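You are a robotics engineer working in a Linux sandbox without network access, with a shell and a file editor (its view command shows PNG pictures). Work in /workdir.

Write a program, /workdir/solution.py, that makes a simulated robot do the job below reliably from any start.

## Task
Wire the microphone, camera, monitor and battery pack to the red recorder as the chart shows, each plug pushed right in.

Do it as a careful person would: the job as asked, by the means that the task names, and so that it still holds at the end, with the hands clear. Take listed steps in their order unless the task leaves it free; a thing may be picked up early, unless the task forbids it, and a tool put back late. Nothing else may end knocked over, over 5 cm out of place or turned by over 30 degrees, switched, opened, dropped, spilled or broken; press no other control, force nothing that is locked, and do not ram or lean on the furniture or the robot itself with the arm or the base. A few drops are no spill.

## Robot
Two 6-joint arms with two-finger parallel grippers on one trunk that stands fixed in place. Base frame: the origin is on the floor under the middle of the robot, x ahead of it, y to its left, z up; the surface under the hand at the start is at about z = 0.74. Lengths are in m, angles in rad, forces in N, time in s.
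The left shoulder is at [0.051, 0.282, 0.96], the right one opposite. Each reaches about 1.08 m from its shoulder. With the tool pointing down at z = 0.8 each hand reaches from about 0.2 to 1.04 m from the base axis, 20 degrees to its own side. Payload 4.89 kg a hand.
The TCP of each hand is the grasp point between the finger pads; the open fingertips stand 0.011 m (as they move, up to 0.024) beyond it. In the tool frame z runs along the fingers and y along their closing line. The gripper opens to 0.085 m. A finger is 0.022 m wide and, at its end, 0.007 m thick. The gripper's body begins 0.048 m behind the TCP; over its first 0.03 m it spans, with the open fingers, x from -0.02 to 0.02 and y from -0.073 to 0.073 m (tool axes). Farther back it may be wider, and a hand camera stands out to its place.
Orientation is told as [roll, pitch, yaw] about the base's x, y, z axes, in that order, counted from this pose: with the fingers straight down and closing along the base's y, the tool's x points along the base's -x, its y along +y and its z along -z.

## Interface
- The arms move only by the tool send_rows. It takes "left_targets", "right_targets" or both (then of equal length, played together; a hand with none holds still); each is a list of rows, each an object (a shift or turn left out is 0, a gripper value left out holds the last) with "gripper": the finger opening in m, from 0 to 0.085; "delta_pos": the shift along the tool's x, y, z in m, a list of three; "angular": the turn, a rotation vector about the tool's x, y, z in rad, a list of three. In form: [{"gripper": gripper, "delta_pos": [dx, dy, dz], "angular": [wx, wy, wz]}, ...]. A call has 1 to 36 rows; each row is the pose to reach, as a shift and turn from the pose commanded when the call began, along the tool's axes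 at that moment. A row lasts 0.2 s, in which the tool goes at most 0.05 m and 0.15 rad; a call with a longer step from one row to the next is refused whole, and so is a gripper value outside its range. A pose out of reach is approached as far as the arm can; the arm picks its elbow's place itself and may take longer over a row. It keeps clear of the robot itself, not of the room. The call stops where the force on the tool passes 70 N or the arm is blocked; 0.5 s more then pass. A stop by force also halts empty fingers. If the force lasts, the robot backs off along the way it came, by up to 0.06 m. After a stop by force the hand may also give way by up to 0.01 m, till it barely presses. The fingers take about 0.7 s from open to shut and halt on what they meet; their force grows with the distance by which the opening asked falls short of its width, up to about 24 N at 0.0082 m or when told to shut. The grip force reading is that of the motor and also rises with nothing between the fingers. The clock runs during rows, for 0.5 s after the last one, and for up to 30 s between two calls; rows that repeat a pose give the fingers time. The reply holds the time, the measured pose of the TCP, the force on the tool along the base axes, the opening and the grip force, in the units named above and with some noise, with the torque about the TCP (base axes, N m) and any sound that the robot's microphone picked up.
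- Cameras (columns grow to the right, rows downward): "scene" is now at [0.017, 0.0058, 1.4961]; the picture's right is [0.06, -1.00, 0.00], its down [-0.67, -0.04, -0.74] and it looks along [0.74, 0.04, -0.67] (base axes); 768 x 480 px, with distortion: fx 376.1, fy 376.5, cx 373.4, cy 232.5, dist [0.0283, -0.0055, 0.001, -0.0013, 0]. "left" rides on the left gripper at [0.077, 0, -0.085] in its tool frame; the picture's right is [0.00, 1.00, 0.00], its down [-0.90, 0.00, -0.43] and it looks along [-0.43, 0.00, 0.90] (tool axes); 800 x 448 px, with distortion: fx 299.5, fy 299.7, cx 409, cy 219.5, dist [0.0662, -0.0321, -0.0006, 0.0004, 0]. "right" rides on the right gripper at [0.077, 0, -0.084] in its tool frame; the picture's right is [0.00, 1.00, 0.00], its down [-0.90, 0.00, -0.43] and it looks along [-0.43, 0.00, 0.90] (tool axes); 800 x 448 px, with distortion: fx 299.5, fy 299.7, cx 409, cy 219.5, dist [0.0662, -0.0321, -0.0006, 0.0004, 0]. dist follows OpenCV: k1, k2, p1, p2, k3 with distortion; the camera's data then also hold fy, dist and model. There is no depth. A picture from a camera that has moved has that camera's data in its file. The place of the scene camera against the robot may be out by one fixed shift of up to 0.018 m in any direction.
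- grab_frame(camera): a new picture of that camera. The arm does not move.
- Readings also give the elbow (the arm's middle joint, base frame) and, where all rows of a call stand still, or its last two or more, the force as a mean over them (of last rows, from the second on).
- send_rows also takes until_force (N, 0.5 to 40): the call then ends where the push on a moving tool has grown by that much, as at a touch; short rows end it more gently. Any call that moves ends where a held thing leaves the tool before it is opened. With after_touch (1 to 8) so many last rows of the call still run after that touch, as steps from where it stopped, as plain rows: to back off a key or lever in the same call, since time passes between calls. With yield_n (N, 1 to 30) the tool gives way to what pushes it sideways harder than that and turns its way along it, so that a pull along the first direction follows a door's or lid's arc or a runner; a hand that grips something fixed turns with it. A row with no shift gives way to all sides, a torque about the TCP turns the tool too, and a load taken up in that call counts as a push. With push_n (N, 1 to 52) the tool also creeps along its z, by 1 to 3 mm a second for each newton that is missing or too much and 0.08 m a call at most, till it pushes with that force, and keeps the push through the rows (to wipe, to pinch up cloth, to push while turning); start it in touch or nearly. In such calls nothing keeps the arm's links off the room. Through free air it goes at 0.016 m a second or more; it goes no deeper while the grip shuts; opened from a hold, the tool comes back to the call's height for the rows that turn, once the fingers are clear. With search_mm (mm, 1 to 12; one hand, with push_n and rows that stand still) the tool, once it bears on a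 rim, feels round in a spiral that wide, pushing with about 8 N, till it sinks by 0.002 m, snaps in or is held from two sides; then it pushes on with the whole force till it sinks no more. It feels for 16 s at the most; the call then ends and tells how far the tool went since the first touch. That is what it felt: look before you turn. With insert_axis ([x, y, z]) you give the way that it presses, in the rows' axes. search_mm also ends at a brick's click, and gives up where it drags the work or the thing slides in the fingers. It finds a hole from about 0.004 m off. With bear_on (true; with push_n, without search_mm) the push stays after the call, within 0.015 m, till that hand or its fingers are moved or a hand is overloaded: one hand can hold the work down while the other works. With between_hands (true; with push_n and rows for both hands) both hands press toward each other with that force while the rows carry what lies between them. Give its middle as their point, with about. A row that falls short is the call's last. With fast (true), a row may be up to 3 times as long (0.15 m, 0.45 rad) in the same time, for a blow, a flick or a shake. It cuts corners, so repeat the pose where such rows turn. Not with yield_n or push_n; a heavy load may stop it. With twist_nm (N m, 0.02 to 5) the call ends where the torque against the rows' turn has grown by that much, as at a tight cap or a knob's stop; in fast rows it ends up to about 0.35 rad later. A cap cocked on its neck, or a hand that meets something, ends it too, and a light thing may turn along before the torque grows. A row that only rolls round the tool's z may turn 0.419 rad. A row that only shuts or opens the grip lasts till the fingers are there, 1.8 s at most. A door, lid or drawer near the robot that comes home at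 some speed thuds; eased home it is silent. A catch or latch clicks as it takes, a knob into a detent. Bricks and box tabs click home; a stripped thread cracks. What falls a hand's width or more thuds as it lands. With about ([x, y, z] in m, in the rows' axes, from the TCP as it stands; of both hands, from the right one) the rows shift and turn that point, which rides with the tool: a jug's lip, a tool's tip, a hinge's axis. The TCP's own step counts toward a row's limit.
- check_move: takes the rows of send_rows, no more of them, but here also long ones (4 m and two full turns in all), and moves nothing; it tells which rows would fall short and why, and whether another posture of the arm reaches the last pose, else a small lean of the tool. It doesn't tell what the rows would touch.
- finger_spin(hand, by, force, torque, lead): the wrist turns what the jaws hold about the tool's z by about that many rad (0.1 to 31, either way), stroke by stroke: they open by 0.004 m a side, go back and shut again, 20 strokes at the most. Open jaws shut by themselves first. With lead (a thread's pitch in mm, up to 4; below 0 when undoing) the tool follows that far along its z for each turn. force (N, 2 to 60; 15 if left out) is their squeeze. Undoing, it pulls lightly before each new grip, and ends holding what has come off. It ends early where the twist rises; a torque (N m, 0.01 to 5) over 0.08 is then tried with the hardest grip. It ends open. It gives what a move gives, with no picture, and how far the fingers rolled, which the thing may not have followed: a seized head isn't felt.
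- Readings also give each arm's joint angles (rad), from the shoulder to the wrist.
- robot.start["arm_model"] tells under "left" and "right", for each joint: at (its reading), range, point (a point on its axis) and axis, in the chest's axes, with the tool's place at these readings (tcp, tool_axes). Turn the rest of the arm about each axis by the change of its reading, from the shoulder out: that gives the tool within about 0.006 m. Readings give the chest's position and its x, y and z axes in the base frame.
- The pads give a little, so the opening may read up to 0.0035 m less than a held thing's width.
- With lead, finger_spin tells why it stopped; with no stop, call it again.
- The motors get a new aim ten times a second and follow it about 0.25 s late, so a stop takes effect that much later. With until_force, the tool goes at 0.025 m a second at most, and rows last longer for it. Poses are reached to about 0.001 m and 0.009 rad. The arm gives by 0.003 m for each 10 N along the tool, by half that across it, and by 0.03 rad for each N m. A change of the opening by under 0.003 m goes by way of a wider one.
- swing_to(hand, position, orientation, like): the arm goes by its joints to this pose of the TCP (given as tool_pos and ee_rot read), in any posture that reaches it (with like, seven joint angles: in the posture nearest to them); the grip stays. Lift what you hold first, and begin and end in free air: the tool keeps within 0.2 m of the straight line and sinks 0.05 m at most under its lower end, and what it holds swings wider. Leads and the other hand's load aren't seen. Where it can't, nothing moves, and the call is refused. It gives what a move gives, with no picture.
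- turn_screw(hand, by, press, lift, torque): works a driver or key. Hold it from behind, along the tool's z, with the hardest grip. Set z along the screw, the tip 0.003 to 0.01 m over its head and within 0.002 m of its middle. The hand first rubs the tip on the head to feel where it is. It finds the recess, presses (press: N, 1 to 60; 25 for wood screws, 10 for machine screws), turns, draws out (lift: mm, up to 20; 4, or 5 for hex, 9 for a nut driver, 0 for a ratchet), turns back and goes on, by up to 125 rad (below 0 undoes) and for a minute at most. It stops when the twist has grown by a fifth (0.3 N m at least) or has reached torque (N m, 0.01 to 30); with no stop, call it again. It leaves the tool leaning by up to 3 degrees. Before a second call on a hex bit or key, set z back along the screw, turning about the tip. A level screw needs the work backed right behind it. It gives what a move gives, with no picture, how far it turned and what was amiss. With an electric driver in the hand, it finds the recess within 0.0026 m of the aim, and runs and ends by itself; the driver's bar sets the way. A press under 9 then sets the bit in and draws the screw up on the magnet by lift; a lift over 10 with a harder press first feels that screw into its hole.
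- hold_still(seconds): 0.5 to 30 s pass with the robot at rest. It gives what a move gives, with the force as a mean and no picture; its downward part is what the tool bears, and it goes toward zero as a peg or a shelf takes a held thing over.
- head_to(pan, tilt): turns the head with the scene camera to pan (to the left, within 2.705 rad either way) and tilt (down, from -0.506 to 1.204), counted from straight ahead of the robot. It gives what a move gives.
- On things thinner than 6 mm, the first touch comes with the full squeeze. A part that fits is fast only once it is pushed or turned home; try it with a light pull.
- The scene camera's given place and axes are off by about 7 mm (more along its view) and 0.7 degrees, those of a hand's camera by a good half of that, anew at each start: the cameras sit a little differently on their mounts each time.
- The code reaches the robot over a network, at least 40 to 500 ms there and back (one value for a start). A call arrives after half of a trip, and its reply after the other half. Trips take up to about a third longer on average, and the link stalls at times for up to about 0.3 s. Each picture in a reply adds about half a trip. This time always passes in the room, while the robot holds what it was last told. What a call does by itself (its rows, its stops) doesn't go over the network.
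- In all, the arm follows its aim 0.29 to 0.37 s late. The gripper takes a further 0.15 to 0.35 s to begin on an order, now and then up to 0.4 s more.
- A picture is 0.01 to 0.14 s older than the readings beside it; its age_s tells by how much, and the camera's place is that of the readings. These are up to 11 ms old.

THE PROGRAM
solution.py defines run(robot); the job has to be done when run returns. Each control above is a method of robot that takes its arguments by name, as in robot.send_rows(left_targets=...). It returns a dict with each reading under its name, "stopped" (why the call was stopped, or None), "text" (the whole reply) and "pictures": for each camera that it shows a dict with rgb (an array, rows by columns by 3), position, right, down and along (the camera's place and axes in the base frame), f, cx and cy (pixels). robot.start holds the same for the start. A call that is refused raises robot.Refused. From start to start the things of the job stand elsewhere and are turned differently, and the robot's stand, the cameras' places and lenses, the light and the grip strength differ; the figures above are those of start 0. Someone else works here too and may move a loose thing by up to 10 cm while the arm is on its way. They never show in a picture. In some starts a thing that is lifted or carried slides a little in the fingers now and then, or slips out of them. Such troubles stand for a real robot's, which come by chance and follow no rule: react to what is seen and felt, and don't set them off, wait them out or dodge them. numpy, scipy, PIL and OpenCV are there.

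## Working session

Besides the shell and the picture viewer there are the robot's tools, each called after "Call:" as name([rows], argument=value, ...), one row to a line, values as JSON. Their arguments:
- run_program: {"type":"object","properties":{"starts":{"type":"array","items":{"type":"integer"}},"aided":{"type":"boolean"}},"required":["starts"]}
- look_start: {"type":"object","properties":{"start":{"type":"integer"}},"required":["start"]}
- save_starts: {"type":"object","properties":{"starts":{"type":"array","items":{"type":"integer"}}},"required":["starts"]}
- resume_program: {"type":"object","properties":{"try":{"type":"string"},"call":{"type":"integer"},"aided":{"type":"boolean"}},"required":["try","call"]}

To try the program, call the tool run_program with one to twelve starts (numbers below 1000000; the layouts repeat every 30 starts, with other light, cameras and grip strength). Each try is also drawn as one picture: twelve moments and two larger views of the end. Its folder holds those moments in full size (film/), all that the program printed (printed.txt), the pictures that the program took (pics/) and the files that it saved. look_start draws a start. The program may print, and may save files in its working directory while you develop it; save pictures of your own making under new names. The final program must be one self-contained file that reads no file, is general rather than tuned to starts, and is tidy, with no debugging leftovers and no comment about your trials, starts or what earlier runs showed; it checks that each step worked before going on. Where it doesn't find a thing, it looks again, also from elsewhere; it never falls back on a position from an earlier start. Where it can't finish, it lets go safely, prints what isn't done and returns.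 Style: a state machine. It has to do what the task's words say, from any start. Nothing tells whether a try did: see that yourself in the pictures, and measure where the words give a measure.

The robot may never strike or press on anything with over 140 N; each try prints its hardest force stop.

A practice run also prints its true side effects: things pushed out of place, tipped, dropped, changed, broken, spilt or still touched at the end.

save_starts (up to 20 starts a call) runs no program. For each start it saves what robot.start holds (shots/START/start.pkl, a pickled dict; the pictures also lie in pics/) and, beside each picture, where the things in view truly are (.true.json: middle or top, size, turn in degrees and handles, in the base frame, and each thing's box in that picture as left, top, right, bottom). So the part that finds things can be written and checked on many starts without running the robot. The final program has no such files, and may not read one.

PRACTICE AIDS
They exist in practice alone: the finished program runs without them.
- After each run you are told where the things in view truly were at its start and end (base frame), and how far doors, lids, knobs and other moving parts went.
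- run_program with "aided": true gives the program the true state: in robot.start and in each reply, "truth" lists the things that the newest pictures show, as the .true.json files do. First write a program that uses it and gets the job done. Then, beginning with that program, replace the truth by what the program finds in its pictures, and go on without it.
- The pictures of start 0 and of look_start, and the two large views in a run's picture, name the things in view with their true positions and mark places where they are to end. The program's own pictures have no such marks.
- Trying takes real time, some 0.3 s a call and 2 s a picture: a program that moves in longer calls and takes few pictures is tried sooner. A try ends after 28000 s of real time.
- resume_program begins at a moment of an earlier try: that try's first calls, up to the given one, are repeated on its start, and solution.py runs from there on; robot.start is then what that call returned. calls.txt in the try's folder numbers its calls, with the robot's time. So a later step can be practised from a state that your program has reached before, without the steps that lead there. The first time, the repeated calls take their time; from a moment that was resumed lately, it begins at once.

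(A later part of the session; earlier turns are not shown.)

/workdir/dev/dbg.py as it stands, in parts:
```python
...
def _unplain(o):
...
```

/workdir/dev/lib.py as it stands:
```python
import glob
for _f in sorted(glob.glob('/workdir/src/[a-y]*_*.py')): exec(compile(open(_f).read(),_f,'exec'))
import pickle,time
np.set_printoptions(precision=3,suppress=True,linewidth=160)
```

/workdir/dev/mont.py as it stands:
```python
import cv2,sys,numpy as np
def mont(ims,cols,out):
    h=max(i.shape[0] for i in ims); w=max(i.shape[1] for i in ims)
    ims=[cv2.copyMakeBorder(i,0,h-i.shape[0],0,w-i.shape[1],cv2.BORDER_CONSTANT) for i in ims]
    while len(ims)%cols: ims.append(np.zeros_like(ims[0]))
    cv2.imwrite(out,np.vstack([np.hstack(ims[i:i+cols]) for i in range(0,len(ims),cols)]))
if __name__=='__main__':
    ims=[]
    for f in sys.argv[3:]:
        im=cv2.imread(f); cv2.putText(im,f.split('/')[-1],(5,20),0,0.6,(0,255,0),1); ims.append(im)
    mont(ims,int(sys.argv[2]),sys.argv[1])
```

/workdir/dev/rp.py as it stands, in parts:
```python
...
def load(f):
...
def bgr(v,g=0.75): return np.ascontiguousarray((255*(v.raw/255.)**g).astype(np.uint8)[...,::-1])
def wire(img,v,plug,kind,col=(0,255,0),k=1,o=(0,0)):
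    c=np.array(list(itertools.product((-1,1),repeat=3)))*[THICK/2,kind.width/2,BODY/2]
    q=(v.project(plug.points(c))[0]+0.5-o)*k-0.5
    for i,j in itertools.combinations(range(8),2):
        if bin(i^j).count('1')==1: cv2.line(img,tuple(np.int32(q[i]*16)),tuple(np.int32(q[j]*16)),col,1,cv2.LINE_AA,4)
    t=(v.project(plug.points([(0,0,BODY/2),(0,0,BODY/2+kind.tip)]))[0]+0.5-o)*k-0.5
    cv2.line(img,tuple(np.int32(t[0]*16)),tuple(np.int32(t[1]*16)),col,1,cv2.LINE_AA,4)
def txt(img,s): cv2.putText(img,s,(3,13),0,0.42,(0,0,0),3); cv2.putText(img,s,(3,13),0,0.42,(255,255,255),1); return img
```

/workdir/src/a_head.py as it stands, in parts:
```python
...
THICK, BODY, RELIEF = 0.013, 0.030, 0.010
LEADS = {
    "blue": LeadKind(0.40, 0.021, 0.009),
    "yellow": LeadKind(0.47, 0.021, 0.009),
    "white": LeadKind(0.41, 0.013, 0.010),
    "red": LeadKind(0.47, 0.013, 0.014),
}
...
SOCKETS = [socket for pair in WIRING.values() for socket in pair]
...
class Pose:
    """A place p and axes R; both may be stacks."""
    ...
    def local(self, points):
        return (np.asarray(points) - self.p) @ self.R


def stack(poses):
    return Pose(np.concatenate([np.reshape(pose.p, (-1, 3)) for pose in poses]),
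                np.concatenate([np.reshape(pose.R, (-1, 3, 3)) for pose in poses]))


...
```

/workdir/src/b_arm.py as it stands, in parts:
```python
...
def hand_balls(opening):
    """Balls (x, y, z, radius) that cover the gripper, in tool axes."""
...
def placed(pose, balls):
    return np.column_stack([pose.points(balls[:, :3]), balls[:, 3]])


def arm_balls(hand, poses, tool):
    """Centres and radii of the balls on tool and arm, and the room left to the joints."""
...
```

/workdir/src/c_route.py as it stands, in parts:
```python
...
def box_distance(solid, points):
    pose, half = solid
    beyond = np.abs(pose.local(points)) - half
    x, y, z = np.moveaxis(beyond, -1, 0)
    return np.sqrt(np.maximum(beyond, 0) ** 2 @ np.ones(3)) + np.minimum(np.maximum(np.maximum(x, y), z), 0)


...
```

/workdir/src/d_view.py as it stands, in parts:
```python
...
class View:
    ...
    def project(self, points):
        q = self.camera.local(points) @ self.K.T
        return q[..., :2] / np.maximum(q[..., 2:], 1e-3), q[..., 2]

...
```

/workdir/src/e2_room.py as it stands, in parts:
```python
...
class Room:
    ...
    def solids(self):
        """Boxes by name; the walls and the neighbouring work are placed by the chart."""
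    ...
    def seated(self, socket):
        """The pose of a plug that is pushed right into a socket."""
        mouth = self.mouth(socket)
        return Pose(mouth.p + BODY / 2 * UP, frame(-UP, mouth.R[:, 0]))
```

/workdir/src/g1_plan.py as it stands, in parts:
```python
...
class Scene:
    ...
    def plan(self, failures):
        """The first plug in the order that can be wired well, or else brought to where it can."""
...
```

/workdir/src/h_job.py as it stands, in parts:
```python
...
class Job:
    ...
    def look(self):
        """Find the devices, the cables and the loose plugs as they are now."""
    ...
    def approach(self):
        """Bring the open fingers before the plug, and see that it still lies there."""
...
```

```bash
cd /workdir; cat > dev/seat.py <<'E'
# true state of each socket at each look of a run
exec(open('dev/lib.py').read()); exec(open('dev/rp.py').read())
for r in sys.argv[1:]:
  print('##',r); last=None
  for f in sorted(glob.glob(r+'/*look.pkl')):
    d=pickle.load(open(f,'rb')); a=_unplain(d['after']); sc=a['scene']; T=[t for p in d['pics'] for t in p[3] or []]; o=[]
    for s in SOCKETS:
        P=sc.room.seated(s); c=[t for t in T if t['name']==s.colour+' plug' and np.hypot(*(t['centre']-P.p)[:2])<0.012 and t['centre'][2]>P.p[2]-0.01]
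        o.append(('*' if s in sc.plugged else ' ')+(f"{1000*(c[0]['centre'][2]-P.p[2]+(LEADS[s.colour].tip-RELIEF)/2):4.1f}/{c[0]['tilt']:<2d}" if c else '   -   '))
    if o!=last: print(f[-12:-9],d['before']['calls'],' '.join(o))
    last=o
E
python3 dev/seat.py runs/020_start{1,3}; grep -n -B22 -A3 " pop" runs/020_start1/log.txt | cut -c1-200
```

```text
## runs/020_start1
002 18     -        -        -        -        -        -        -        -   
006 47 * 1.0/2      -        -        -        -        -        -        -   
013 96 * 1.0/1  * 1.0/2      -        -        -        -        -        -   
017 123 * 1.0/1  * 1.0/1  * 2.0/3      -        -        -        -        -   
021 151 *   -    *   -    * 2.0/2      -    * 0.5/2      -        -        -   
028 197 *   -    *   -    * 2.0/2  * 1.0/5  * 0.5/2      -        -        -   
032 227 *   -    *   -    * 2.0/1  * 1.0/5  * 0.5/2  * 0.5/1      -        -   
036 253 *   -    *   -    * 2.0/1  * 1.0/5  * 0.5/1  * 0.5/1  * 2.5/1      -   
040 280 *   -    *   -    * 2.0/1  * 1.0/5  * 0.5/1  * 0.5/1  * 2.5/1  * 0.5/1 
## runs/020_start3
002 18     -        -        -        -        -        -        -        -   
006 48 * 5.0/6      -        -        -        -        -        -        -   
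016 113 * 5.0/6      -    * 1.0/3      -        -        -        -        -   
020 141 * 5.0/6      -    * 1.0/2  * 1.0/1      -        -        -        -   
024 170 * 5.0/6      -    * 1.0/2  * 1.0/1  * 0.5/0      -        -        -   
032 258 * 5.0/5      -    * 1.0/2  * 1.0/1  * 0.5/0      -        -        -   
036 287 * 5.0/5  * 2.0/5  * 1.0/2  * 1.0/1  * 0.5/0      -        -        -   
044 357 * 5.0/5  * 2.0/4  * 1.0/2  * 1.0/1  * 0.5/0      -    * 0.5/1      -   
048 387 * 5.0/5  * 2.0/4  * 2.0/6  *   -    * 0.5/0  * 0.5/1  * 0.5/1      -   
051 405 * 5.0/5  * 2.0/4  * 2.0/5  *   -    * 0.5/0  * 0.5/1  * 0.5/0      -   
057 442 * 5.0/6  * 2.0/4  * 2.0/5  *   -    * 0.5/0  * 0.5/1  * 0.5/0      -   
162-   let_go took 13s cpu 1s
163-== look (call 123)
164-124 t297 l n7 [] p[ 767.3  195.  1010.4] F[0.8 0.5 0.4] w0.0003   
165-127 t302 l n17 [] p[ 887.3  273.7 1009.5] F[ 0.1  0.1 -0.6] w0.0003   
166-130 t306 l n12 [] p[ 647.4  143.5 1020.1] F[-0.7  0.6  0.6] w0.0003   
167-   blue 1419 []
168-   yellow 1730 [([876.4, -244.9, 748.5], -3, -7, [-0.4, -1.1, 1.5])]
169-   white 1320 [([847.6, -273.0, 747.9], 0, 0, [-0.6, -1.0, -1.9]), ([858.4, 182.5, 748.1], 0, 0, [-0.4, -0.5, -2.1])]
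170-   red 1820 [([925.3, -261.1, 746.6], 0, 0, [-0.3, -3.9, -0.6]), ([925.3, 254.2, 746.9], 0, 0, [-0.3, 0.8, -0.9])]
171-   look took 61s cpu 10s
172-== choose (call 132)
173-   plan left white white plug in recorder POWER cost 1.6/11.1 pitch 35 roll 0 plug [858.4 182.5 748.1] [ 0.19  0.98 -0.  ] w 0.013
174-   choose took 0s cpu 0s
175-== approach (call 132)
176-133 t318 r n6 [] p[ 579.4 -360.7 1029. ] F[-0.3  1.1 -0.7] w0.0000   
177-134 t325 l n21 [] p[846.9 140.2 785.2] F[-1.1 -0.3  1.2] w0.0252   
178-   approach took 38s cpu 2s
179-== take (call 135)
180-136 t326 l n2 [] p[851.5 150.2 777.4] F[-3.6 -2.   2.2] w0.0252   
181-137 t328 l n2 [] p[851.3 150.7 775.8] F[-3.5 -1.2  1.9] w0.0252   
182-138 t329 l n2 [] p[851.9 151.4 776.7] F[-3.8 -1.9  1.6] w0.0252   
183-139 t330 l n2 [('until_force', 5)] p[852.6 165.3 765. ] F[-5.9 -4.1  1.8] w0.0256   
184:140 t332 l n1 [] p[853.8 167.1 765. ] F[-0.9 -1.3  4.4] w0.0128 pop  
185-141 t333 l n2 [] p[855.  166.8 794.6] F[-0.7 -0.9  0.3] w0.0128   
186-   take took 31s cpu 0s
187-== aim (call 141)
188-142 t339 l n18 [] p[638.7 -55.2 889.8] F[ 1.   2.3 -0.3] w0.0128   
189-   device recorder 1 0.52
190-   inhand err [-2.1 -0.1 -0.1] mouth moved [0.4 0.1 0. ]
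191-   aim took 42s cpu 3s
192-== insert (call 143)
193-144 t342 l n2 [] p[641.9 -55.6 839.6] F[1.3 3.7 2.4] w0.0128   
194-145 t343 l n2 [] p[640.4 -56.7 831.8] F[1.3 3.9 1.2] w0.0128   
195:146 t347 l n5 [('push_n', 15), ('search_mm', 4)] p[638.6 -56.6 817.6] F[-0.2 -1.1  2.6] w0.0128 pop, snap stopped in row 5 (left hand): it sank and bears again, or is held from two sides; the comm
196-147 t348 l n5 [('until_force', 4)] p[638.7 -56.6 817.7] F[ 0.2  0.6 -1.7] w0.0128  stopped in row 4 (left hand): the force on the tool changed by as much as was asked; the commanded pose now lies 
197-148 t350 l n3 [('until_force', 10)] p[638.4 -56.6 817.6] F[-0.5  0.9  5.2] w0.0128   
198-   insert took 53s cpu 0s
```

```bash
cd /workdir; cat > dev/h3.py <<'E'
exec(open('dev/lib.py').read()); exec(open('dev/rp.py').read())
b,a,V=load(sys.argv[1]); b2,a2,V2=load(sys.argv[2]); sc=a['scene']; m=b2['move']; ims=[]
COL=dict(blue=(255,200,0),yellow=(0,160,255),white=(255,0,255),red=(0,255,0))
for v in [V[int(i)] for i in sys.argv[3].split(',')]+V2[:1]:
    im=bgr(v)
    for c,P in sc.cables.items():
        q,d=v.project(P[::3])
        for x in q[d>0.03]: cv2.circle(im,tuple(np.int32(x)),0,COL[c],-1)
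    if v is not V2[0]:
        B=placed(m.grasp.tool,hand_balls(m.grasp.opening)); q,d=v.project(B[:,:3])
        for x,dd,r in zip(q,d,B[:,3]):
            if dd>0.1: cv2.circle(im,tuple(np.int32(x)),int(300*r/dd),(200,200,200),1)
    ims.append(im)
mont(ims,2,'view/a.png')
E
python3 dev/h3.py runs/020_start1/017_look.pkl runs/020_start1/019_approach.pkl 1,2,4
```

```text
(no output)
```

View /workdir/view/a.png

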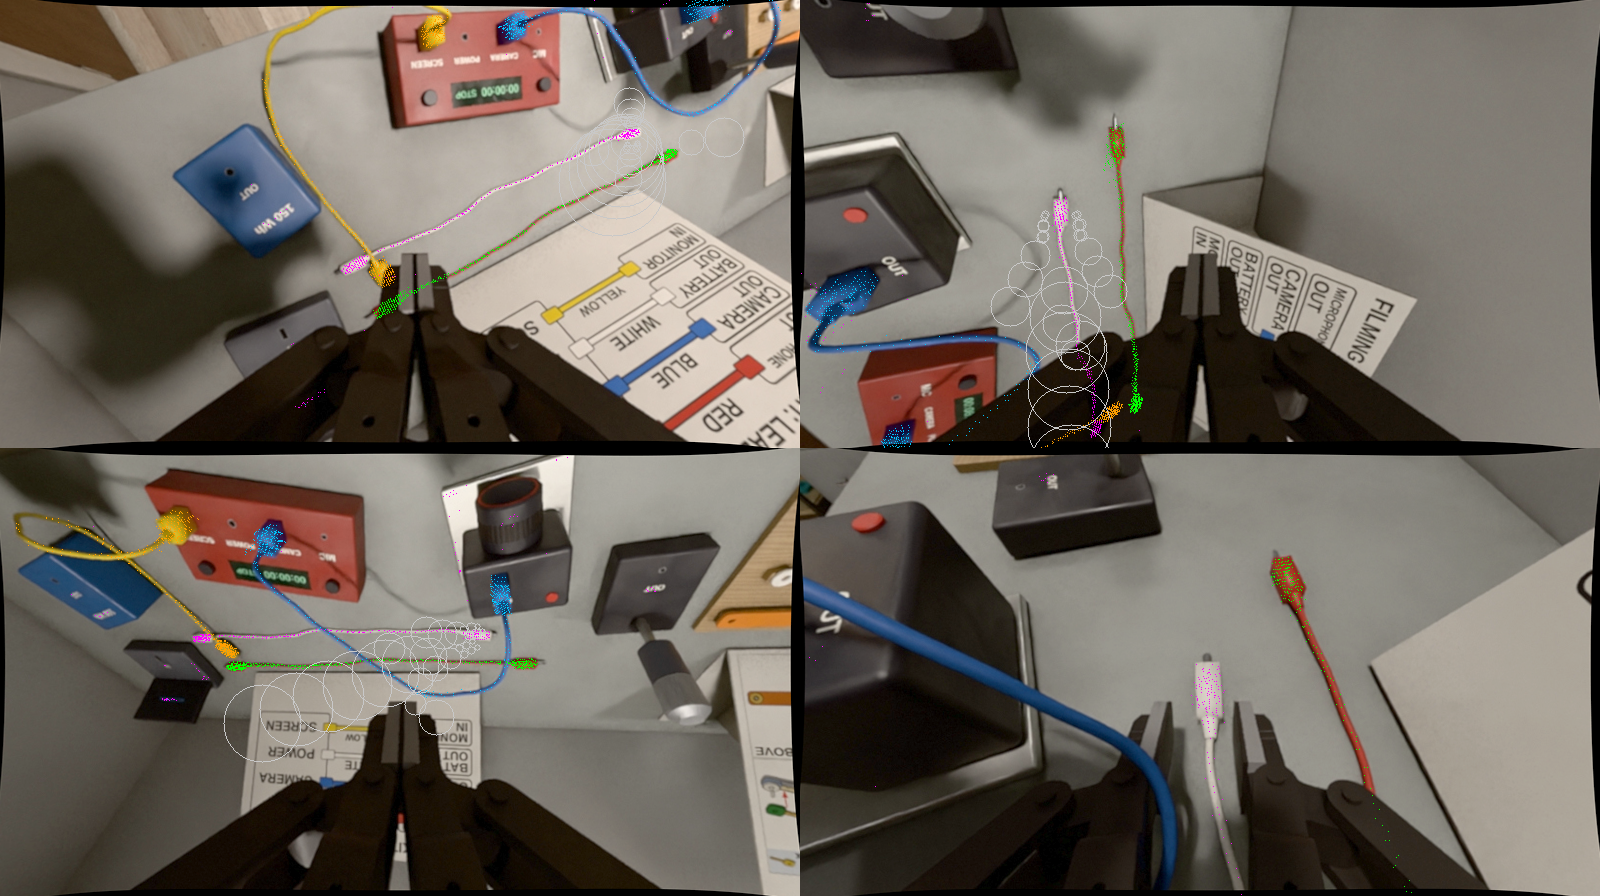

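```bash
cd /workdir; cat > dev/tk.py <<'E'
import sys,re
for d in sys.argv[2:]:
    L=open(d+'/log.txt').read().split('\n')
    for i,l in enumerate(L):
        if l.startswith('   plan'): plan=l
        if l.startswith('TROUBLE') and re.search(sys.argv[1],l):
            print(d[-7:],plan[:150]); print('\n'.join('     '+re.sub(r'stopped in (row \d+).*?: ',r'\1 ',x)[:130] for x in L[i-3:i+1]))
E
python3 dev/tk.py "met some|not in the|left the" runs/020_start*
```

```text
_start0    plan right yellow yellow plug in recorder SCREEN cost 6.8/12.4 pitch 35 roll 0 plug [873.9  -7.9 746.6] [ 0.07  1.   -0.  ] w 0.021
        take took 22s cpu 0s
     == aim (call 193)
     194 t460 r n26 [] p[ 811.   -50.9 1005.8] F[ 1.8  1.1 -0.2] w0.0000 thud row 9 the held thing left the tool; the commanded pose is
     TROUBLE a move was stopped: row 9 the held thing left the tool; the commanded pose is now the measured one
_start0    plan right red red plug in recorder MIC cost 5.6/6.9 pitch 45 roll 14 plug [ 924.7 -264.6  746.5] [ 0.04 -1.    0.  ] w 0.013
     241 t579 r n1 [('until_force', 3)] p[ 920.6 -252.3  767.4] F[-0.2  0.1  0.5] w0.0167  row 1 the force on the tool changed by as mu
     242 t581 r n1 [] p[ 920.6 -252.3  769. ] F[-1.4 -0.1  3.2] w0.0133   
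     243 t582 r n2 [] p[ 920.1 -251.9  797.3] F[-0.4 -0.1  0.9] w0.0000   
     TROUBLE the red plug is not in the fingers
_start1    plan right white white plug in battery OUT cost 5.1/14.2 pitch 45 roll 0 plug [ 854.5 -292.1  747.8] [ 0.14 -0.99  0.  ] w 0.013
     165 t389 r n2 [('until_force', 5)] p[ 852.3 -280.5  766.2] F[0.7 0.4 0.6] w0.0249   
     166 t390 r n1 [] p[ 852.4 -280.4  766.1] F[-0.1  0.2  1.2] w0.0129   
     167 t391 r n2 [] p[ 853.  -280.3  795.8] F[-0.3  0.4  0.1] w0.0000   
     TROUBLE the white plug is not in the fingers
start22    plan right blue blue plug in recorder CAMERA cost 8.3/9.2 pitch 55 roll -7 plug [ 857.5 -232.2  747.2] [ 0.   -1.    0.04] w 0.021
     41 t128 r n2 [] p[ 862.1 -210.3  785.8] F[ 0.7 -0.6  1.5] w0.0327   
     42 t130 r n2 [] p[ 861.3 -209.9  784.9] F[-0.4 -0.4  0. ] w0.0327   
     43 t131 r n2 [('until_force', 5)] p[ 862.  -214.4  780. ] F[ 0.4 -0.6 -0.7] w0.0327  row 1 the force on the tool changed by as muc
     TROUBLE the fingers met something on their way to the plug
start22    plan right yellow yellow plug in monitor IN cost 0.9/15.2 pitch 45 roll 0 plug [ 943.3 -279.8  746.7] [ 0.56 -0.83 -0.01] w 0.021
     160 t515 r n2 [] p[ 927.3 -258.   780.1] F[ 0.3 -0.6  0. ] w0.0329   
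     161 t517 r n2 [('until_force', 5)] p[ 935.3 -270.1  765.6] F[-0.7  0.  -0.8] w0.0329   
     162 t518 r n1 [] p[ 935.2 -270.1  765.9] F[-0.3  0.   1.2] w0.0132   
     TROUBLE the yellow plug is not in the fingers
start22    plan right yellow yellow plug in monitor IN cost 0.9/15.2 pitch 45 roll 0 plug [ 943.3 -279.8  746.7] [ 0.56 -0.83 -0.01] w 0.021
        recover took 0s cpu 0s
     == lay_down (call 162)
     163 t522 r n2 [] p[ 936.1 -270.3  784.6] F[0.5 1.1 0.2] w0.0132   
     TROUBLE the yellow plug is not in the fingers
_start3    plan left blue blue plug in camera OUT cost 14.1/16.3 pitch 65 roll 14 plug [832.7 143.8 747. ] [0.72 0.69 0.02] w 0.021
     61 t142 l n2 [] p[827.1 125.6 788.1] F[ 0.3 -0.9  0.8] w0.0329   
     62 t143 l n2 [] p[827.  124.6 789.4] F[ 0.2  0.5 -0.4] w0.0329   
     63 t144 l n2 [('until_force', 5)] p[828.4 131.9 777.2] F[ 0.1 -0.6  0. ] w0.0329  row 2 the force on the tool changed by as much a
     TROUBLE the fingers met something on their way to the plug
_start3    plan left blue blue plug in camera OUT cost 16.1/21.2 pitch 55 roll 14 plug [832.4 144.2 746.9] [0.71 0.71 0.02] w 0.021
     80 t189 l n2 [] p[827.8 119.4 786.7] F[ 0.4  0.1 -0.7] w0.0329   
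     81 t190 l n2 [] p[827.7 119.4 786.6] F[-0.5  0.1  0. ] w0.0329   
     82 t192 l n2 [('until_force', 5)] p[828.7 125.6 777.1] F[ 0.1 -0.3 -0.3] w0.0329  row 2 the force on the tool changed by as much a
     TROUBLE the fingers met something on their way to the plug
_start3    plan left red ('shift', array([-25. , -30. ,  -0.4])) cost 48.3/45.0 pitch 45 roll 24 plug [926.5 212.4 746.9] [0.74 0.67 0.02] w 0.013
     400 t1019 l n2 [] p[923.6 185.4 782.2] F[0.7 0.1 0.8] w0.0245   
     401 t1020 l n2 [] p[922.6 184.5 783. ] F[-0.4  0.   0.1] w0.0245   
     402 t1022 l n2 [('until_force', 5)] p[923.4 193.3 775.8] F[-1.1 -0.2  1. ] w0.0245  row 2 the force on the tool changed by as much
     TROUBLE the fingers met something on their way to the plug
_start3    plan left red ('shift', array([-25. , -30. ,  -0.8])) cost 41.3/49.4 pitch 45 roll 24 plug [926.6 211.6 747.3] [0.76 0.65 0.06] w 0.013
     418 t1063 l n2 [] p[920.2 185.7 783.2] F[-0.4 -0.1  0. ] w0.0249   
     419 t1064 l n2 [] p[921.1 183.6 783.1] F[ 0.2 -0.2  0. ] w0.0249   
     420 t1066 l n2 [('until_force', 5)] p[924.2 193.2 776.1] F[ 0.6 -1.2  0.3] w0.0249  row 2 the force on the tool changed by as much
     TROUBLE the fingers met something on their way to the plug
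_start3    plan left red ('shift', array([-25. , -30. ,  -0.7])) cost 41.7/57.6 pitch 45 roll 24 plug [926.2 211.5 747.2] [0.75 0.66 0.05] w 0.013
     437 t1106 l n2 [] p[922.  183.5 782.2] F[ 0.2  0.3 -0.1] w0.0248   
     438 t1107 l n2 [] p[922.2 184.4 782.2] F[-0.4  0.6  0. ] w0.0248   
     439 t1109 l n2 [('until_force', 5)] p[924.1 193.2 775.7] F[ 0.5 -1.7  0.8] w0.0248  row 2 the force on the tool changed by as much
     TROUBLE the fingers met something on their way to the plug
_start3    plan left red ('shift', array([-25., -30.,  -0.])) cost 42.7/66.6 pitch 45 roll 24 plug [927.7 212.8 746.5] [0.76 0.65 0.01] w 0.013
     456 t1146 l n2 [] p[920.9 185.9 785.7] F[-0.7  0.4 -0.1] w0.0249   
     457 t1147 l n2 [] p[920.9 185.5 783.4] F[ 1.5  0.3 -0.5] w0.0249   
     458 t1149 l n2 [('until_force', 5)] p[923.8 194.2 776.5] F[ 0.5 -0.8  1.6] w0.0249  row 2 the force on the tool changed by as much
     TROUBLE the fingers met something on their way to the plug
_start5    plan right blue blue plug in recorder CAMERA cost 5.2/5.5 pitch 45 roll 14 plug [ 819.8 -247.6  746.8] [ 0.01 -1.    0.01] w 0.021
        take took 23s cpu 0s
     == aim (call 38)
     39 t78 r n14 [] p[ 817.4 -234.9  797.4] F[ 1.1 -0.9 -0.2] w0.0000  row 1 the held thing left the tool; the commanded pose is now t
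     TROUBLE a move was stopped: row 1 the held thing left the tool; the commanded pose is now the measured one
_start5    plan left yellow yellow plug in recorder SCREEN cost 11.3/24.8 pitch 35 roll 0 plug [889.  241.7 747.1] [0.02 1.   0.03] w 0.021
     == take (call 127)
     128 t316 l n2 [] p[881.4 209.5 774.7] F[-0.5  0.1 -0.2] w0.0326   
     129 t318 l n2 [('until_force', 5)] p[883.  220.  768.5] F[-0.5 -0.3  0.1] w0.0326  row 2 the force on the tool changed by as much 
     TROUBLE the fingers met something on their way to the plug
```

```bash
cd /workdir; cat > dev/h4.py <<'E'
exec(open('dev/lib.py').read()); exec(open('dev/rp.py').read())
ims=[]
for f in sorted(glob.glob('runs/020_start*/*approach.pkl')):
    d=pickle.load(open(f,'rb')); m=_unplain(d['before']['move']); m2=_unplain(d['after']['move']); k=LEADS[m.colour]
    T=[t for t in d['pics'][0][3] if t['name']==m.colour+' plug']
    if not T: continue
    t=min(T,key=lambda t:np.linalg.norm(t['centre']-m.plug.p)); e0,e1=[1000*(P.local(t['centre'])-[0,0,(k.tip-RELIEF)/2]) for P in (m.plug,m2.plug)]
    if np.abs(e1).max()<2.4: continue
    print(f[9:-13],m.colour,e0.round(1),e1.round(1),t['tilt'])
    b,a,V=load(f); v=V[0]; c=v.project(m.plug.p)[0]; o=np.int32(c-[80,70]); kk=2
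    im=cv2.resize(bgr(v)[o[1]:o[1]+150,o[0]:o[0]+160],None,fx=kk,fy=kk,interpolation=cv2.INTER_CUBIC)
    wire(im,v,m2.plug,k,k=kk,o=o); ims.append(txt(im,f[9:-13]+str(e1.round(1))))
mont(ims[:15],5,'view/a.png')
E
python3 dev/h4.py
```

```text
start0/016 yellow [-0.6  0.1 -1.1] [-0.6 -0.2 -3.4] 90
start0/020 white [-0.8 -0.2  1. ] [-0.8  0.2 -4.8] 90
start0/024 white [-0.5  0.6 -1.4] [-0.5 -0.5 -4. ] 90
start0/035 red [-0.5 -0.3 -1.6] [-0.5  0.2 -3.8] 90
start1/008 blue [1.5 0.7 0.1] [0.5 0.7 4.7] 90
start20/020 white [-2.5 -1.3  0.7] [-2.4 -1.2 -1.1] 90
start20/032 yellow [0.7 0.8 0.3] [ 0.2  0.7 10.3] 90
start20/035 yellow [0.4 0.6 0.6] [0.1 0.6 7.8] 90
start20/041 yellow [-0.   0.7  1. ] [0.1 0.8 6.2] 90
start22/019 yellow [ 1.2  0.1 -1.7] [ 1.2 -0.5 -2.7] 85
start22/022 blue [-1.4 -0.1  0.2] [-1.9  0.2  8.6] 90
start22/073 white [-1.4  0.5 -0.7] [-1.4  0.8 -2.6] 90
start22/077 yellow [-3.8  1.4 -1.5] [-3.6  1.6 -1. ] 83
start22/085 red [ 0.8  0.8 -0.7] [ 0.7  1.  -2.7] 84
start22/101 red [-0.2  0.5 -0.6] [-0.6  0.8 -2.6] 76
start3/022 white [-2.9  0.3  1.3] [-2.9 -0.1 -0.6] 90
start3/026 white [-1.9  0.3  1.3] [-2.   0.6  8.7] 90
start3/038 white [-0.6  0.5  0.8] [-0.6  1.5  5.8] 90
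start3/046 white [-2.9  0.3 -0.1] [-2.9  0.2 -1.7] 90
start5/018 blue [-1.5  0.1  2.5] [-1.5  0.9  2.7] 90
start5/029 white [-3.3  0.6  0.9] [-3.3  0.9 -1.2] 90
start5/033 white [-3.5 -1.2  0.1] [-3.5 -0.6  0.6] 90
start5/045 yellow [-0.6  3.3 -0.3] [ 0.2  3.2 -2.9] 90
```

View /workdir/view/a.png

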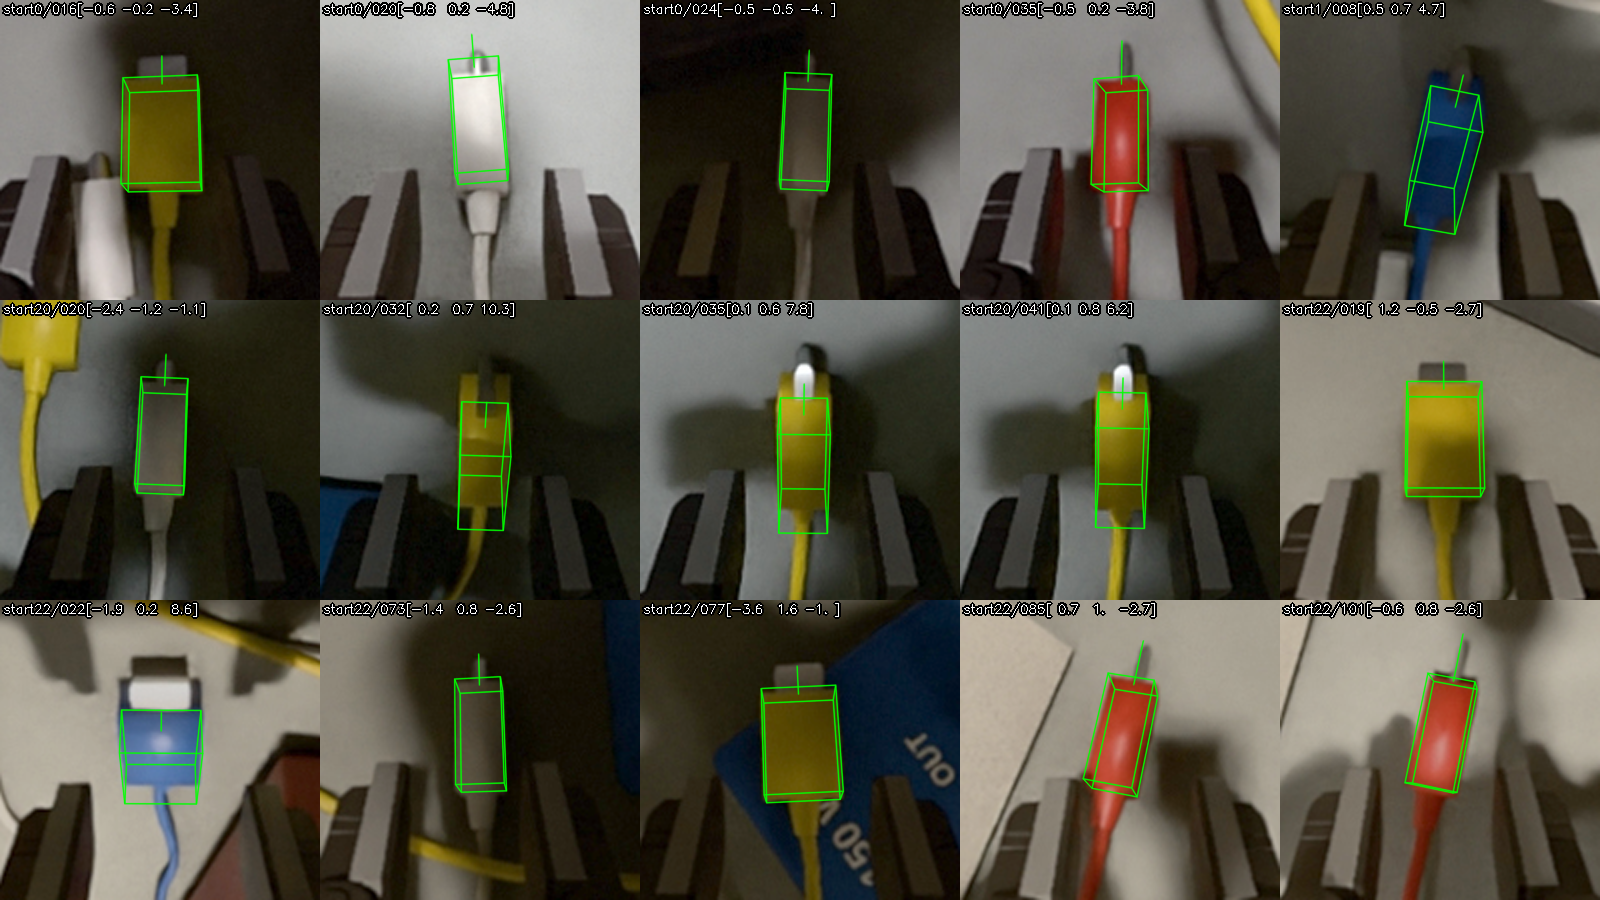

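```bash
cd /workdir; cat > dev/h5.py <<'E'
exec(open('dev/lib.py').read()); exec(open('dev/rp.py').read())
ims=[]
for r,call,p in (('22',40,[862.,-214.4,780.]),('5',127,[883,220,768.5]),('3',59,[828.4,131.9,777.2]),('3',398,[923.4,193.3,775.8])):
    F=[(abs(pickle.load(open(f,'rb'))['before']['calls']-call),f) for f in glob.glob(f'runs/020_start{r}/*approach.pkl')]; f=min(F)[1]
    b,a,V=load(f); m=a['move']; sc=a['scene']; P=Pose(np.array(p)/1000,m.grasp.tool.R); hb=hand_balls(m.grasp.opening)
    print(f,m.hand,m.colour,'goal',m.grasp.tool.p,'z',P.R[:,2])
    c,rad,room=arm_balls(m.hand,stack([P]),hb); res=[]
    for n,S in sc.room.solids().items():
        for k,s in enumerate(S):
            g=box_distance(s,c[0])-rad; i=np.argmin(g); res.append((round(1000*g[i],1),n,k,int(i),hb[i].tolist() if i<len(hb) else 'arm'))
    print(sorted(res)[:4],room)
    ims.append(bgr(V[0]))
mont(ims,2,'view/a.png')
E
python3 dev/h5.py
```

```text
runs/020_start22/004_approach.pkl right blue goal [ 0.86  -0.222  0.769] z [-0.104 -0.604 -0.79 ]
[(np.float64(2.4), 'battery', 0, 4, [0.006, 0.021500000000000002, 0.008, 0.007]), (np.float64(14.1), 'table', 0, 9, [-0.006, -0.0195, 0.019, 0.005]), (np.float64(36.7), 'recorder', 0, 7, [0.0, 0.0366, -0.046, 0.019]), (np.float64(44.8), 'recorder', 1, 8, [0.0, 0.048, -0.07, 0.02])] [0.018]
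runs/020_start5/015_approach.pkl left yellow goal [0.885 0.226 0.764] z [ 0.175  0.82  -0.545]
[(np.float64(8.1), 'table', 0, 9, [-0.006, -0.0195, 0.019, 0.005]), (np.float64(29.1), 'camera', 1, 17, [0.0, -0.048, -0.07, 0.02]), (np.float64(29.2), 'chart', 0, 8, [0.0, 0.048, -0.07, 0.02]), (np.float64(51.5), 'camera', 0, 17, [0.0, -0.048, -0.07, 0.02])] [0.017]
runs/020_start3/008_approach.pkl left blue goal [0.829 0.134 0.772] z [ 0.147  0.476 -0.867]
[(np.float64(8.3), 'table', 0, 0, [-0.006, 0.0195, 0.019, 0.005]), (np.float64(9.4), 'camera', 1, 16, [0.0, -0.0366, -0.046, 0.019]), (np.float64(34.4), 'camera', 0, 9, [-0.006, -0.0195, 0.019, 0.005]), (np.float64(66.4), 'microphone', 0, 12, [0.006, -0.0195, 0.019, 0.005])] [0.083]
runs/020_start3/050_approach.pkl left red goal [0.926 0.2   0.771] z [ 0.169  0.752 -0.637]
[(np.float64(0.8), 'microphone', 0, 12, [0.006, -0.0155, 0.019, 0.005]), (np.float64(8.6), 'table', 0, 0, [-0.006, 0.0155, 0.019, 0.005]), (np.float64(12.3), 'chart', 0, 8, [0.0, 0.048, -0.07, 0.02]), (np.float64(17.3), 'microphone', 1, 12, [0.006, -0.0155, 0.019, 0.005])] [0.004]
```

View /workdir/view/a.png

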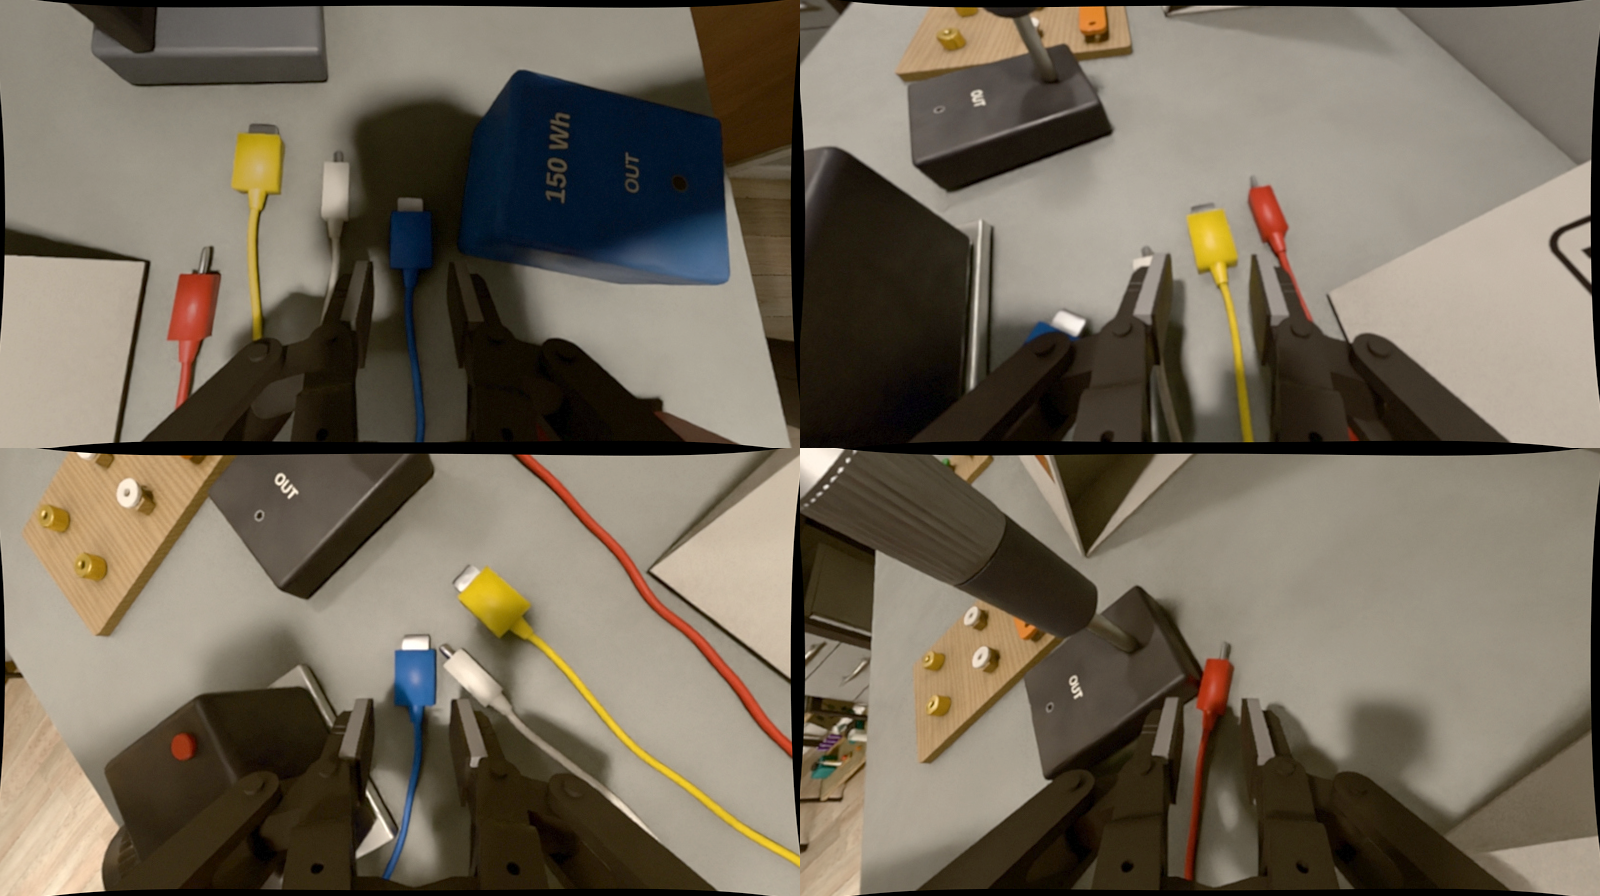

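```bash
cd /workdir; cat dev/x6.py; sed -n 17,60p dev/xbase.py; cat dev/tab.txt | cut -c1-220 | head -40
```

```text
BOTH={6,9,11,17,19,21,23,24,26}
INSIDE={2:'right',12:'left',13:'right',14:'right',16:'right',25:'right',27:'right',29:'right'}
def reachable(h,tip,R,least=0):
    base=ARM_BASE*mirror(h); d=unit((np.asarray(tip)-base)*[1,1,0])
    Rs=turn(np.cross(d,UP),np.radians(np.arange(least,66,3.)))@R; P=Pose(tip-FINGERTIP*Rs[...,2],Rs)
    return P[np.argmax(np.minimum(Posture(h,P.p,Rs[...,2]).room,0.012))]
def low(P,z):
    return P.shifted(UP*(TABLE+z+0.002+0.011*abs(P.R[2,0])+0.0135*abs(P.R[2,1])-(P.p+FINGERTIP*P.R[:,2])[2]))
LE=np.radians(np.array(list(itertools.product(range(-48,49,6),range(-48,49,6),range(-90,91,15))),float))
def orient(h,tip,R,obstacles,last,z):
    Rs=Rotation.from_rotvec(LE*[1,1,0]).as_matrix()@turn(UP,LE[:,2])@R
    tips=np.tile([*tip,0.],(len(Rs),1)); tips[:,2]=TABLE+z+0.002+0.011*np.abs(Rs[:,2,0])+0.0135*np.abs(Rs[:,2,1])
    P=Pose(tips-FINGERTIP*Rs[...,2],Rs); c,r,rm=arm_balls(h,P,np.delete(hand_balls(0.013),FINGER_BALLS,0)); gap=obstacles.clearance(c,r)
    cost=3*np.hypot(LE[:,0],LE[:,1])+np.abs(LE[:,2])+0.5*angle_between(Rs,last.R)+np.exp(np.minimum(-(gap-0.008)/0.006,8))+np.exp(np.minimum(-(rm-0.004)/0.002,8))
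    k=np.argmin(cost)
    if gap[k]<0.005 or rm[k]<0.003: print('tight',tip,gap[k],rm[k])
    return P[k]
def run(robot):
    A=XA(robot); s=layout_of(robot); t=TRUTH[s]; kind=LEADS['red']
    dev,ch,room,table,chart=true_boxes(t); x0,y0=chart.p[:2]
    obs=lambda k:Obstacles(dev+ch+room+[table],A.other(k))
    A.follow({k:straight_path(A.pose(k),tilted(k,[0.58,0.36,1.03],0,0,0)) for k in HANDS},0.0)
    def reds(n):
        r=A.snap('scene',n); print(n,[(np.round((np.array(x['centre'])-[x0,y0,.74])*1000).tolist()) for x in r['truth'] if x['name']=='red plug'])
    def take(h,pitch=90):
        plug=true_plug(t,'red'+h[0].upper())
        G,g,op=xgrasps(plug,kind,range(60,121,10),range(-20,21,10),range(-30,31,5))
        c,r,rm=arm_balls(h,G,hand_balls(op)); gap=Obstacles(dev+ch+room).clearance(c,r)
        cost=np.abs(g[:,0]-pitch)/20+np.abs(g[:,1])/5+np.abs(g[:,2])/3+100*(rm<0.004)+100*(gap<0.002)+3*np.exp(-gap/0.01)+2*g[:,3]
        k=np.argmin(cost); G=G[k]
        pre=G.shifted(-0.03*G.R[:,2]); A.go(h,pre,hand_balls(op),obs(h),op)
        A.line_exactly(h,G.shifted(-0.006*G.R[:,2])); A.line(h,G,until_force=4)
        if g[k,2]: A.grip(h,kind.width+0.004); A.line(h,G.shifted(-0.006*UP),until_force=3)
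        w=A.grip(h,0); ws=[w]
        for _ in range(2):
            if w<0.0136: break
            A.grip(h,0.0165); A.line(h,A.pose(h).shifted(0.005*G.R[:,2]),until_force=5); w=A.grip(h,0); ws.append(w)
        print(s,h,'grasp',g[k],gap[k].round(3),rm[k].round(3),'w',ws)
        A.line(h,A.pose(h).shifted(0.001*UP))
        return plug.R@turn(LEFT,-np.radians(g[k,0]))@turn(UP,g[k,3]*np.pi)
    tip=lambda h:A.pose(h).p+FINGERTIP*A.pose(h).R[:,2]
    def pull(h,goal,step=0.04):
        p0=A.pose(h); m=int(np.ceil(np.linalg.norm(goal.p-p0.p)/step)); path=straight_path(p0,goal); o=OTHER[h]
        for i in range(1,m+1):
            st=A.line(h,path[int(40*i/m)],pace=0.35)
            print('  ',((tip(h)-[x0,y0,.74])*1000).round(),'F',A.force(h).round(),'o',A.force(o).round(),round(A.opening(h)*1000),round(A.opening(o)*1000),'STOP' if st else '')
            if np.linalg.norm(A.force(h))>32 or A.opening(h)<0.005: return False
        return True
    b='left' if s in BOTH else INSIDE[s]; a=OTHER[b]; sb=SIDE[b]; sa=-sb
    Rb=take(b)
    if s in BOTH:
        Ra=take(a,110); home=A.pose(b)
        A.line(b,home.shifted([0,y0+sb*0.232-tip(b)[1],0]),until_force=3)
        Rq=lambda d:turn(UP,sa*np.radians(d))@Ra
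        for x,y,z,d in ((-0.015,0.25,0,25),(-0.038,0.225,0,70),(-0.040,0.195,0,105),(-0.036,0.16,0,125),(-0.034,0.12,0.01,135),(-0.034,0.07,0.01,135)):
            if not pull(a,orient(a,[x0+x,y0+sa*y],Rq(d),obs(a),A.pose(a),z)): break
        reds('s0')
        A.line(a,orient(a,[x0-0.035,y0+sa*0.2],Rq(40),obs(a),A.pose(a),0.004),pace=0.6); A.grip(a,0.027)
        A.line(a,A.pose(a).shifted(-0.05*A.pose(a).R[:,2])); A.grip(a,0)
    q=np.array(list(itertools.product(np.arange(-0.03,0.13,0.015),np.radians(np.arange(25,61,5)),np.radians(np.arange(-30,31,10)),np.arange(4)*np.pi/2)))
    pt=chart_panel(chart).points(np.column_stack([sb*q[:,0],0.04+0*q[:,0],0*q[:,0]]))
    Z=np.column_stack([np.sin(q[:,1])*np.cos(q[:,2]),np.sin(q[:,1])*np.sin(q[:,2]),-np.cos(q[:,1])])
    Hs=Pose(pt-FINGERTIP*Z,frame(Z,-AHEAD)@turn(UP,q[:,3]))
    c,r,rm=arm_balls(a,Hs,np.delete(hand_balls(0),FINGER_BALLS,0)); gap=obs(a).clearance(c,r)
    k=np.argmin(20*q[:,0]+Z[:,2]+100*(rm<0.018)+3*np.exp(-gap/0.01)+np.abs(Z[:,1]-0.3*sb)); hold=Hs[k]; axis=Z[k]; print('hold',q[k],gap[k].round(3),rm[k].round(3))
    A.go(a,hold.shifted(-0.04*axis),hand_balls(0),obs(a),0.0)
    A.line(a,hold.shifted(0.012*axis),until_force=6)
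    print('press',A.pose(a).p-hold.p,A.force(a)); reds('s1')
    if s in BOTH: A.line(b,home,pace=0.4)
    for x,y,z,d in ((-0.02,0.25,0,15),(-0.05,0.235,0,45),(-0.07,0.20,0.004,70),(-0.11,0.14,0.03,80),(-0.16,0.07,0.07,80),(-0.24,0.01,0.09,80),(-0.32,-0.05,0.10,80),(-0.40,-0.11,0.10,80)):
        P=orient(b,[x0+x,y0+sb*y],turn(UP,sb*np.radians(d))@Rb,obs(b),A.pose(b),z)
        if not pull(b,P,0.06): break
    reds('s2')
    A.line(a,A.pose(a).shifted(-0.06*axis)); A.go(a,tilted(a,[0.58,0.36,1.03],0,0,0),hand_balls(0),obs(a),0.0)
    A.line(b,*[orient(b,[x0+x,y0+sb*y],Rb,obs(b),A.pose(b),z) for x,y,z in ((-0.15,0.15,0.14),(-0.025,0.27,0.05),(-0.025,0.27,0))],pace=0.6); A.grip(b,0.027)
    A.line(b,A.pose(b).shifted(-0.05*A.pose(b).R[:,2])); A.go(b,tilted(b,[0.58,0.36,1.03],0,0,0),hand_balls(0.03),obs(b),0.0)
    reds('s3')
def xgrasps(plug,kind,pitches,yaws,rolls,flips=(0,1)):
    g=np.array(list(itertools.product(pitches,yaws,rolls,flips)),float); a=np.radians(g)
    R=plug.R@turn(AHEAD,a[:,1])@turn(UP,a[:,2])@turn(LEFT,-a[:,0])@turn(UP,g[:,3]*np.pi)
    op=kind.width+0.014
    F=plug.p+np.outer(0.003*np.cos(a[:,0]),plug.R[:,2]); F[:,2]=TABLE+0.001+0.011*np.abs(R[:,2,0])+(op/2+0.007)*np.abs(R[:,2,1])
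    return Pose(F-FINGERTIP*R[...,2],R),g,op
class XA(Arms):
    def snap(s,cam,name):
        r=s.robot.grab_frame(camera=cam); pickle.dump((r,s.reading),open(f'{name}.pkl','wb')); return r
    def go(s,h,goal,tool,obs,opening=None,tether=None,**kw):
        path=find_route(h,s.pose(h),goal,tool,obs,tether)
        if path is None: print('NO ROUTE',h,goal.p); raise Trouble('no route')
        st=s.follow({h:path},opening,**kw)
        if st: print('STOP',h,st)
    def other(s,h):
        c,r,_=arm_balls(OTHER[h],stack([s.pose(OTHER[h])]),hand_balls(s.opening(OTHER[h]))); return np.column_stack([c[0],r])
start 0
    battery pack [0.721, -0.269, 0.771] [0.08, 0.104, 0.062] -97.0 0 [0.74, 0.802]
    blue plug [0.82, -0.219, 0.746] [0.021, 0.013, 0.049] 4.0 90 [0.74, 0.753]
    blue plug [0.789, 0.225, 0.746] [0.021, 0.013, 0.049] 4.0 90 [0.74, 0.753]
    camera [0.676, 0.225, 0.781] [0.116, 0.11, 0.082] -109.0 0 [0.74, 0.822]
    microphone [0.815, 0.376, 0.82] [0.084, 0.11, 0.16] -97.0 0 [0.74, 0.9]
    recorder [0.734, -0.029, 0.768] [0.2, 0.104, 0.054] -99.0 1 [0.74, 0.795]
    red plug [0.925, -0.265, 0.746] [0.013, 0.013, 0.054] 0.0 90 [0.74, 0.753]
    red plug [0.925, 0.255, 0.746] [0.013, 0.013, 0.054] 0.0 90 [0.74, 0.753]
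    white plug [0.855, -0.233, 0.746] [0.013, 0.013, 0.05] 0.0 90 [0.74, 0.753]
    white plug [0.855, 0.223, 0.746] [0.013, 0.013, 0.05] 0.0 90 [0.74, 0.753]
    yellow plug [0.89, -0.263, 0.746] [0.021, 0.013, 0.049] 0.0 90 [0.74, 0.753]
    yellow plug [0.893, 0.252, 0.746] [0.021, 0.013, 0.049] 0.0 90 [0.74, 0.753]
start 1
    blue plug [0.804, -0.28, 0.746] [0.021, 0.013, 0.049] -2.0 90 [0.74, 0.753]
    blue plug [0.819, 0.165, 0.746] [0.021, 0.013, 0.049] -2.0 90 [0.74, 0.753]
    camera [0.709, 0.207, 0.781] [0.116, 0.11, 0.082] -81.0 0 [0.74, 0.822]
    microphone [0.79, 0.361, 0.82] [0.084, 0.11, 0.16] -85.0 0 [0.74, 0.9]
    red plug [0.925, -0.265, 0.746] [0.013, 0.013, 0.054] 0.0 90 [0.74, 0.753]
    red plug [0.925, 0.255, 0.746] [0.013, 0.013, 0.054] 0.0 90 [0.74, 0.753]
    thumb nut [0.715, 0.48, 0.753] [0.018, 0.018, 0.01] -90.0 0 [0.748, 0.758]
    white plug [0.849, -0.274, 0.746] [0.013, 0.013, 0.05] -1.0 90 [0.74, 0.753]
    white plug [0.856, 0.181, 0.746] [0.013, 0.013, 0.05] -1.0 90 [0.74, 0.753]
    white spacer [0.78, 0.48, 0.757] [0.02, 0.02, 0.003] -90.0 0 [0.756, 0.759]
    yellow plug [0.89, -0.272, 0.746] [0.021, 0.013, 0.049] 0.0 90 [0.74, 0.753]
    yellow plug [0.89, 0.242, 0.746] [0.021, 0.013, 0.049] 0.0 90 [0.74, 0.753]
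start 2
    battery pack [0.727, -0.373, 0.771] [0.08, 0.104, 0.062] -85.0 0 [0.74, 0.802]
    blue plug [0.81, -0.353, 0.746] [0.021, 0.013, 0.049] -1.0 90 [0.74, 0.753]
    blue plug [0.817, 0.092, 0.746] [0.021, 0.013, 0.049] -1.0 90 [0.74, 0.753]
    camera [0.706, 0.127, 0.781] [0.116, 0.11, 0.082] -115.0 0 [0.74, 0.822]
    microphone [0.86, 0.257, 0.82] [0.084, 0.11, 0.16] -98.0 0 [0.74, 0.9]
    red plug [0.993, -0.373, 0.746] [0.013, 0.013, 0.054] 5.0 90 [0.74, 0.753]
    red plug [0.942, 0.143, 0.746] [0.013, 0.013, 0.054] -1.0 90 [0.74, 0.753]
    thumb nut [0.715, 0.38, 0.753] [0.018, 0.018, 0.01] -90.0 0 [0.748, 0.758]
    white plug [0.855, -0.333, 0.746] [0.013, 0.013, 0.05] 0.0 90 [0.74, 0.753]
    white plug [0.855, 0.123, 0.746] [0.013, 0.013, 0.05] 0.0 90 [0.74, 0.753]
    yellow plug [0.887, -0.387, 0.746] [0.021, 0.013, 0.049] 0.0 90 [0.74, 0.753]
    yellow plug [0.889, 0.128, 0.746] [0.021, 0.013, 0.049] 0.0 90 [0.74, 0.753]
start 3
```

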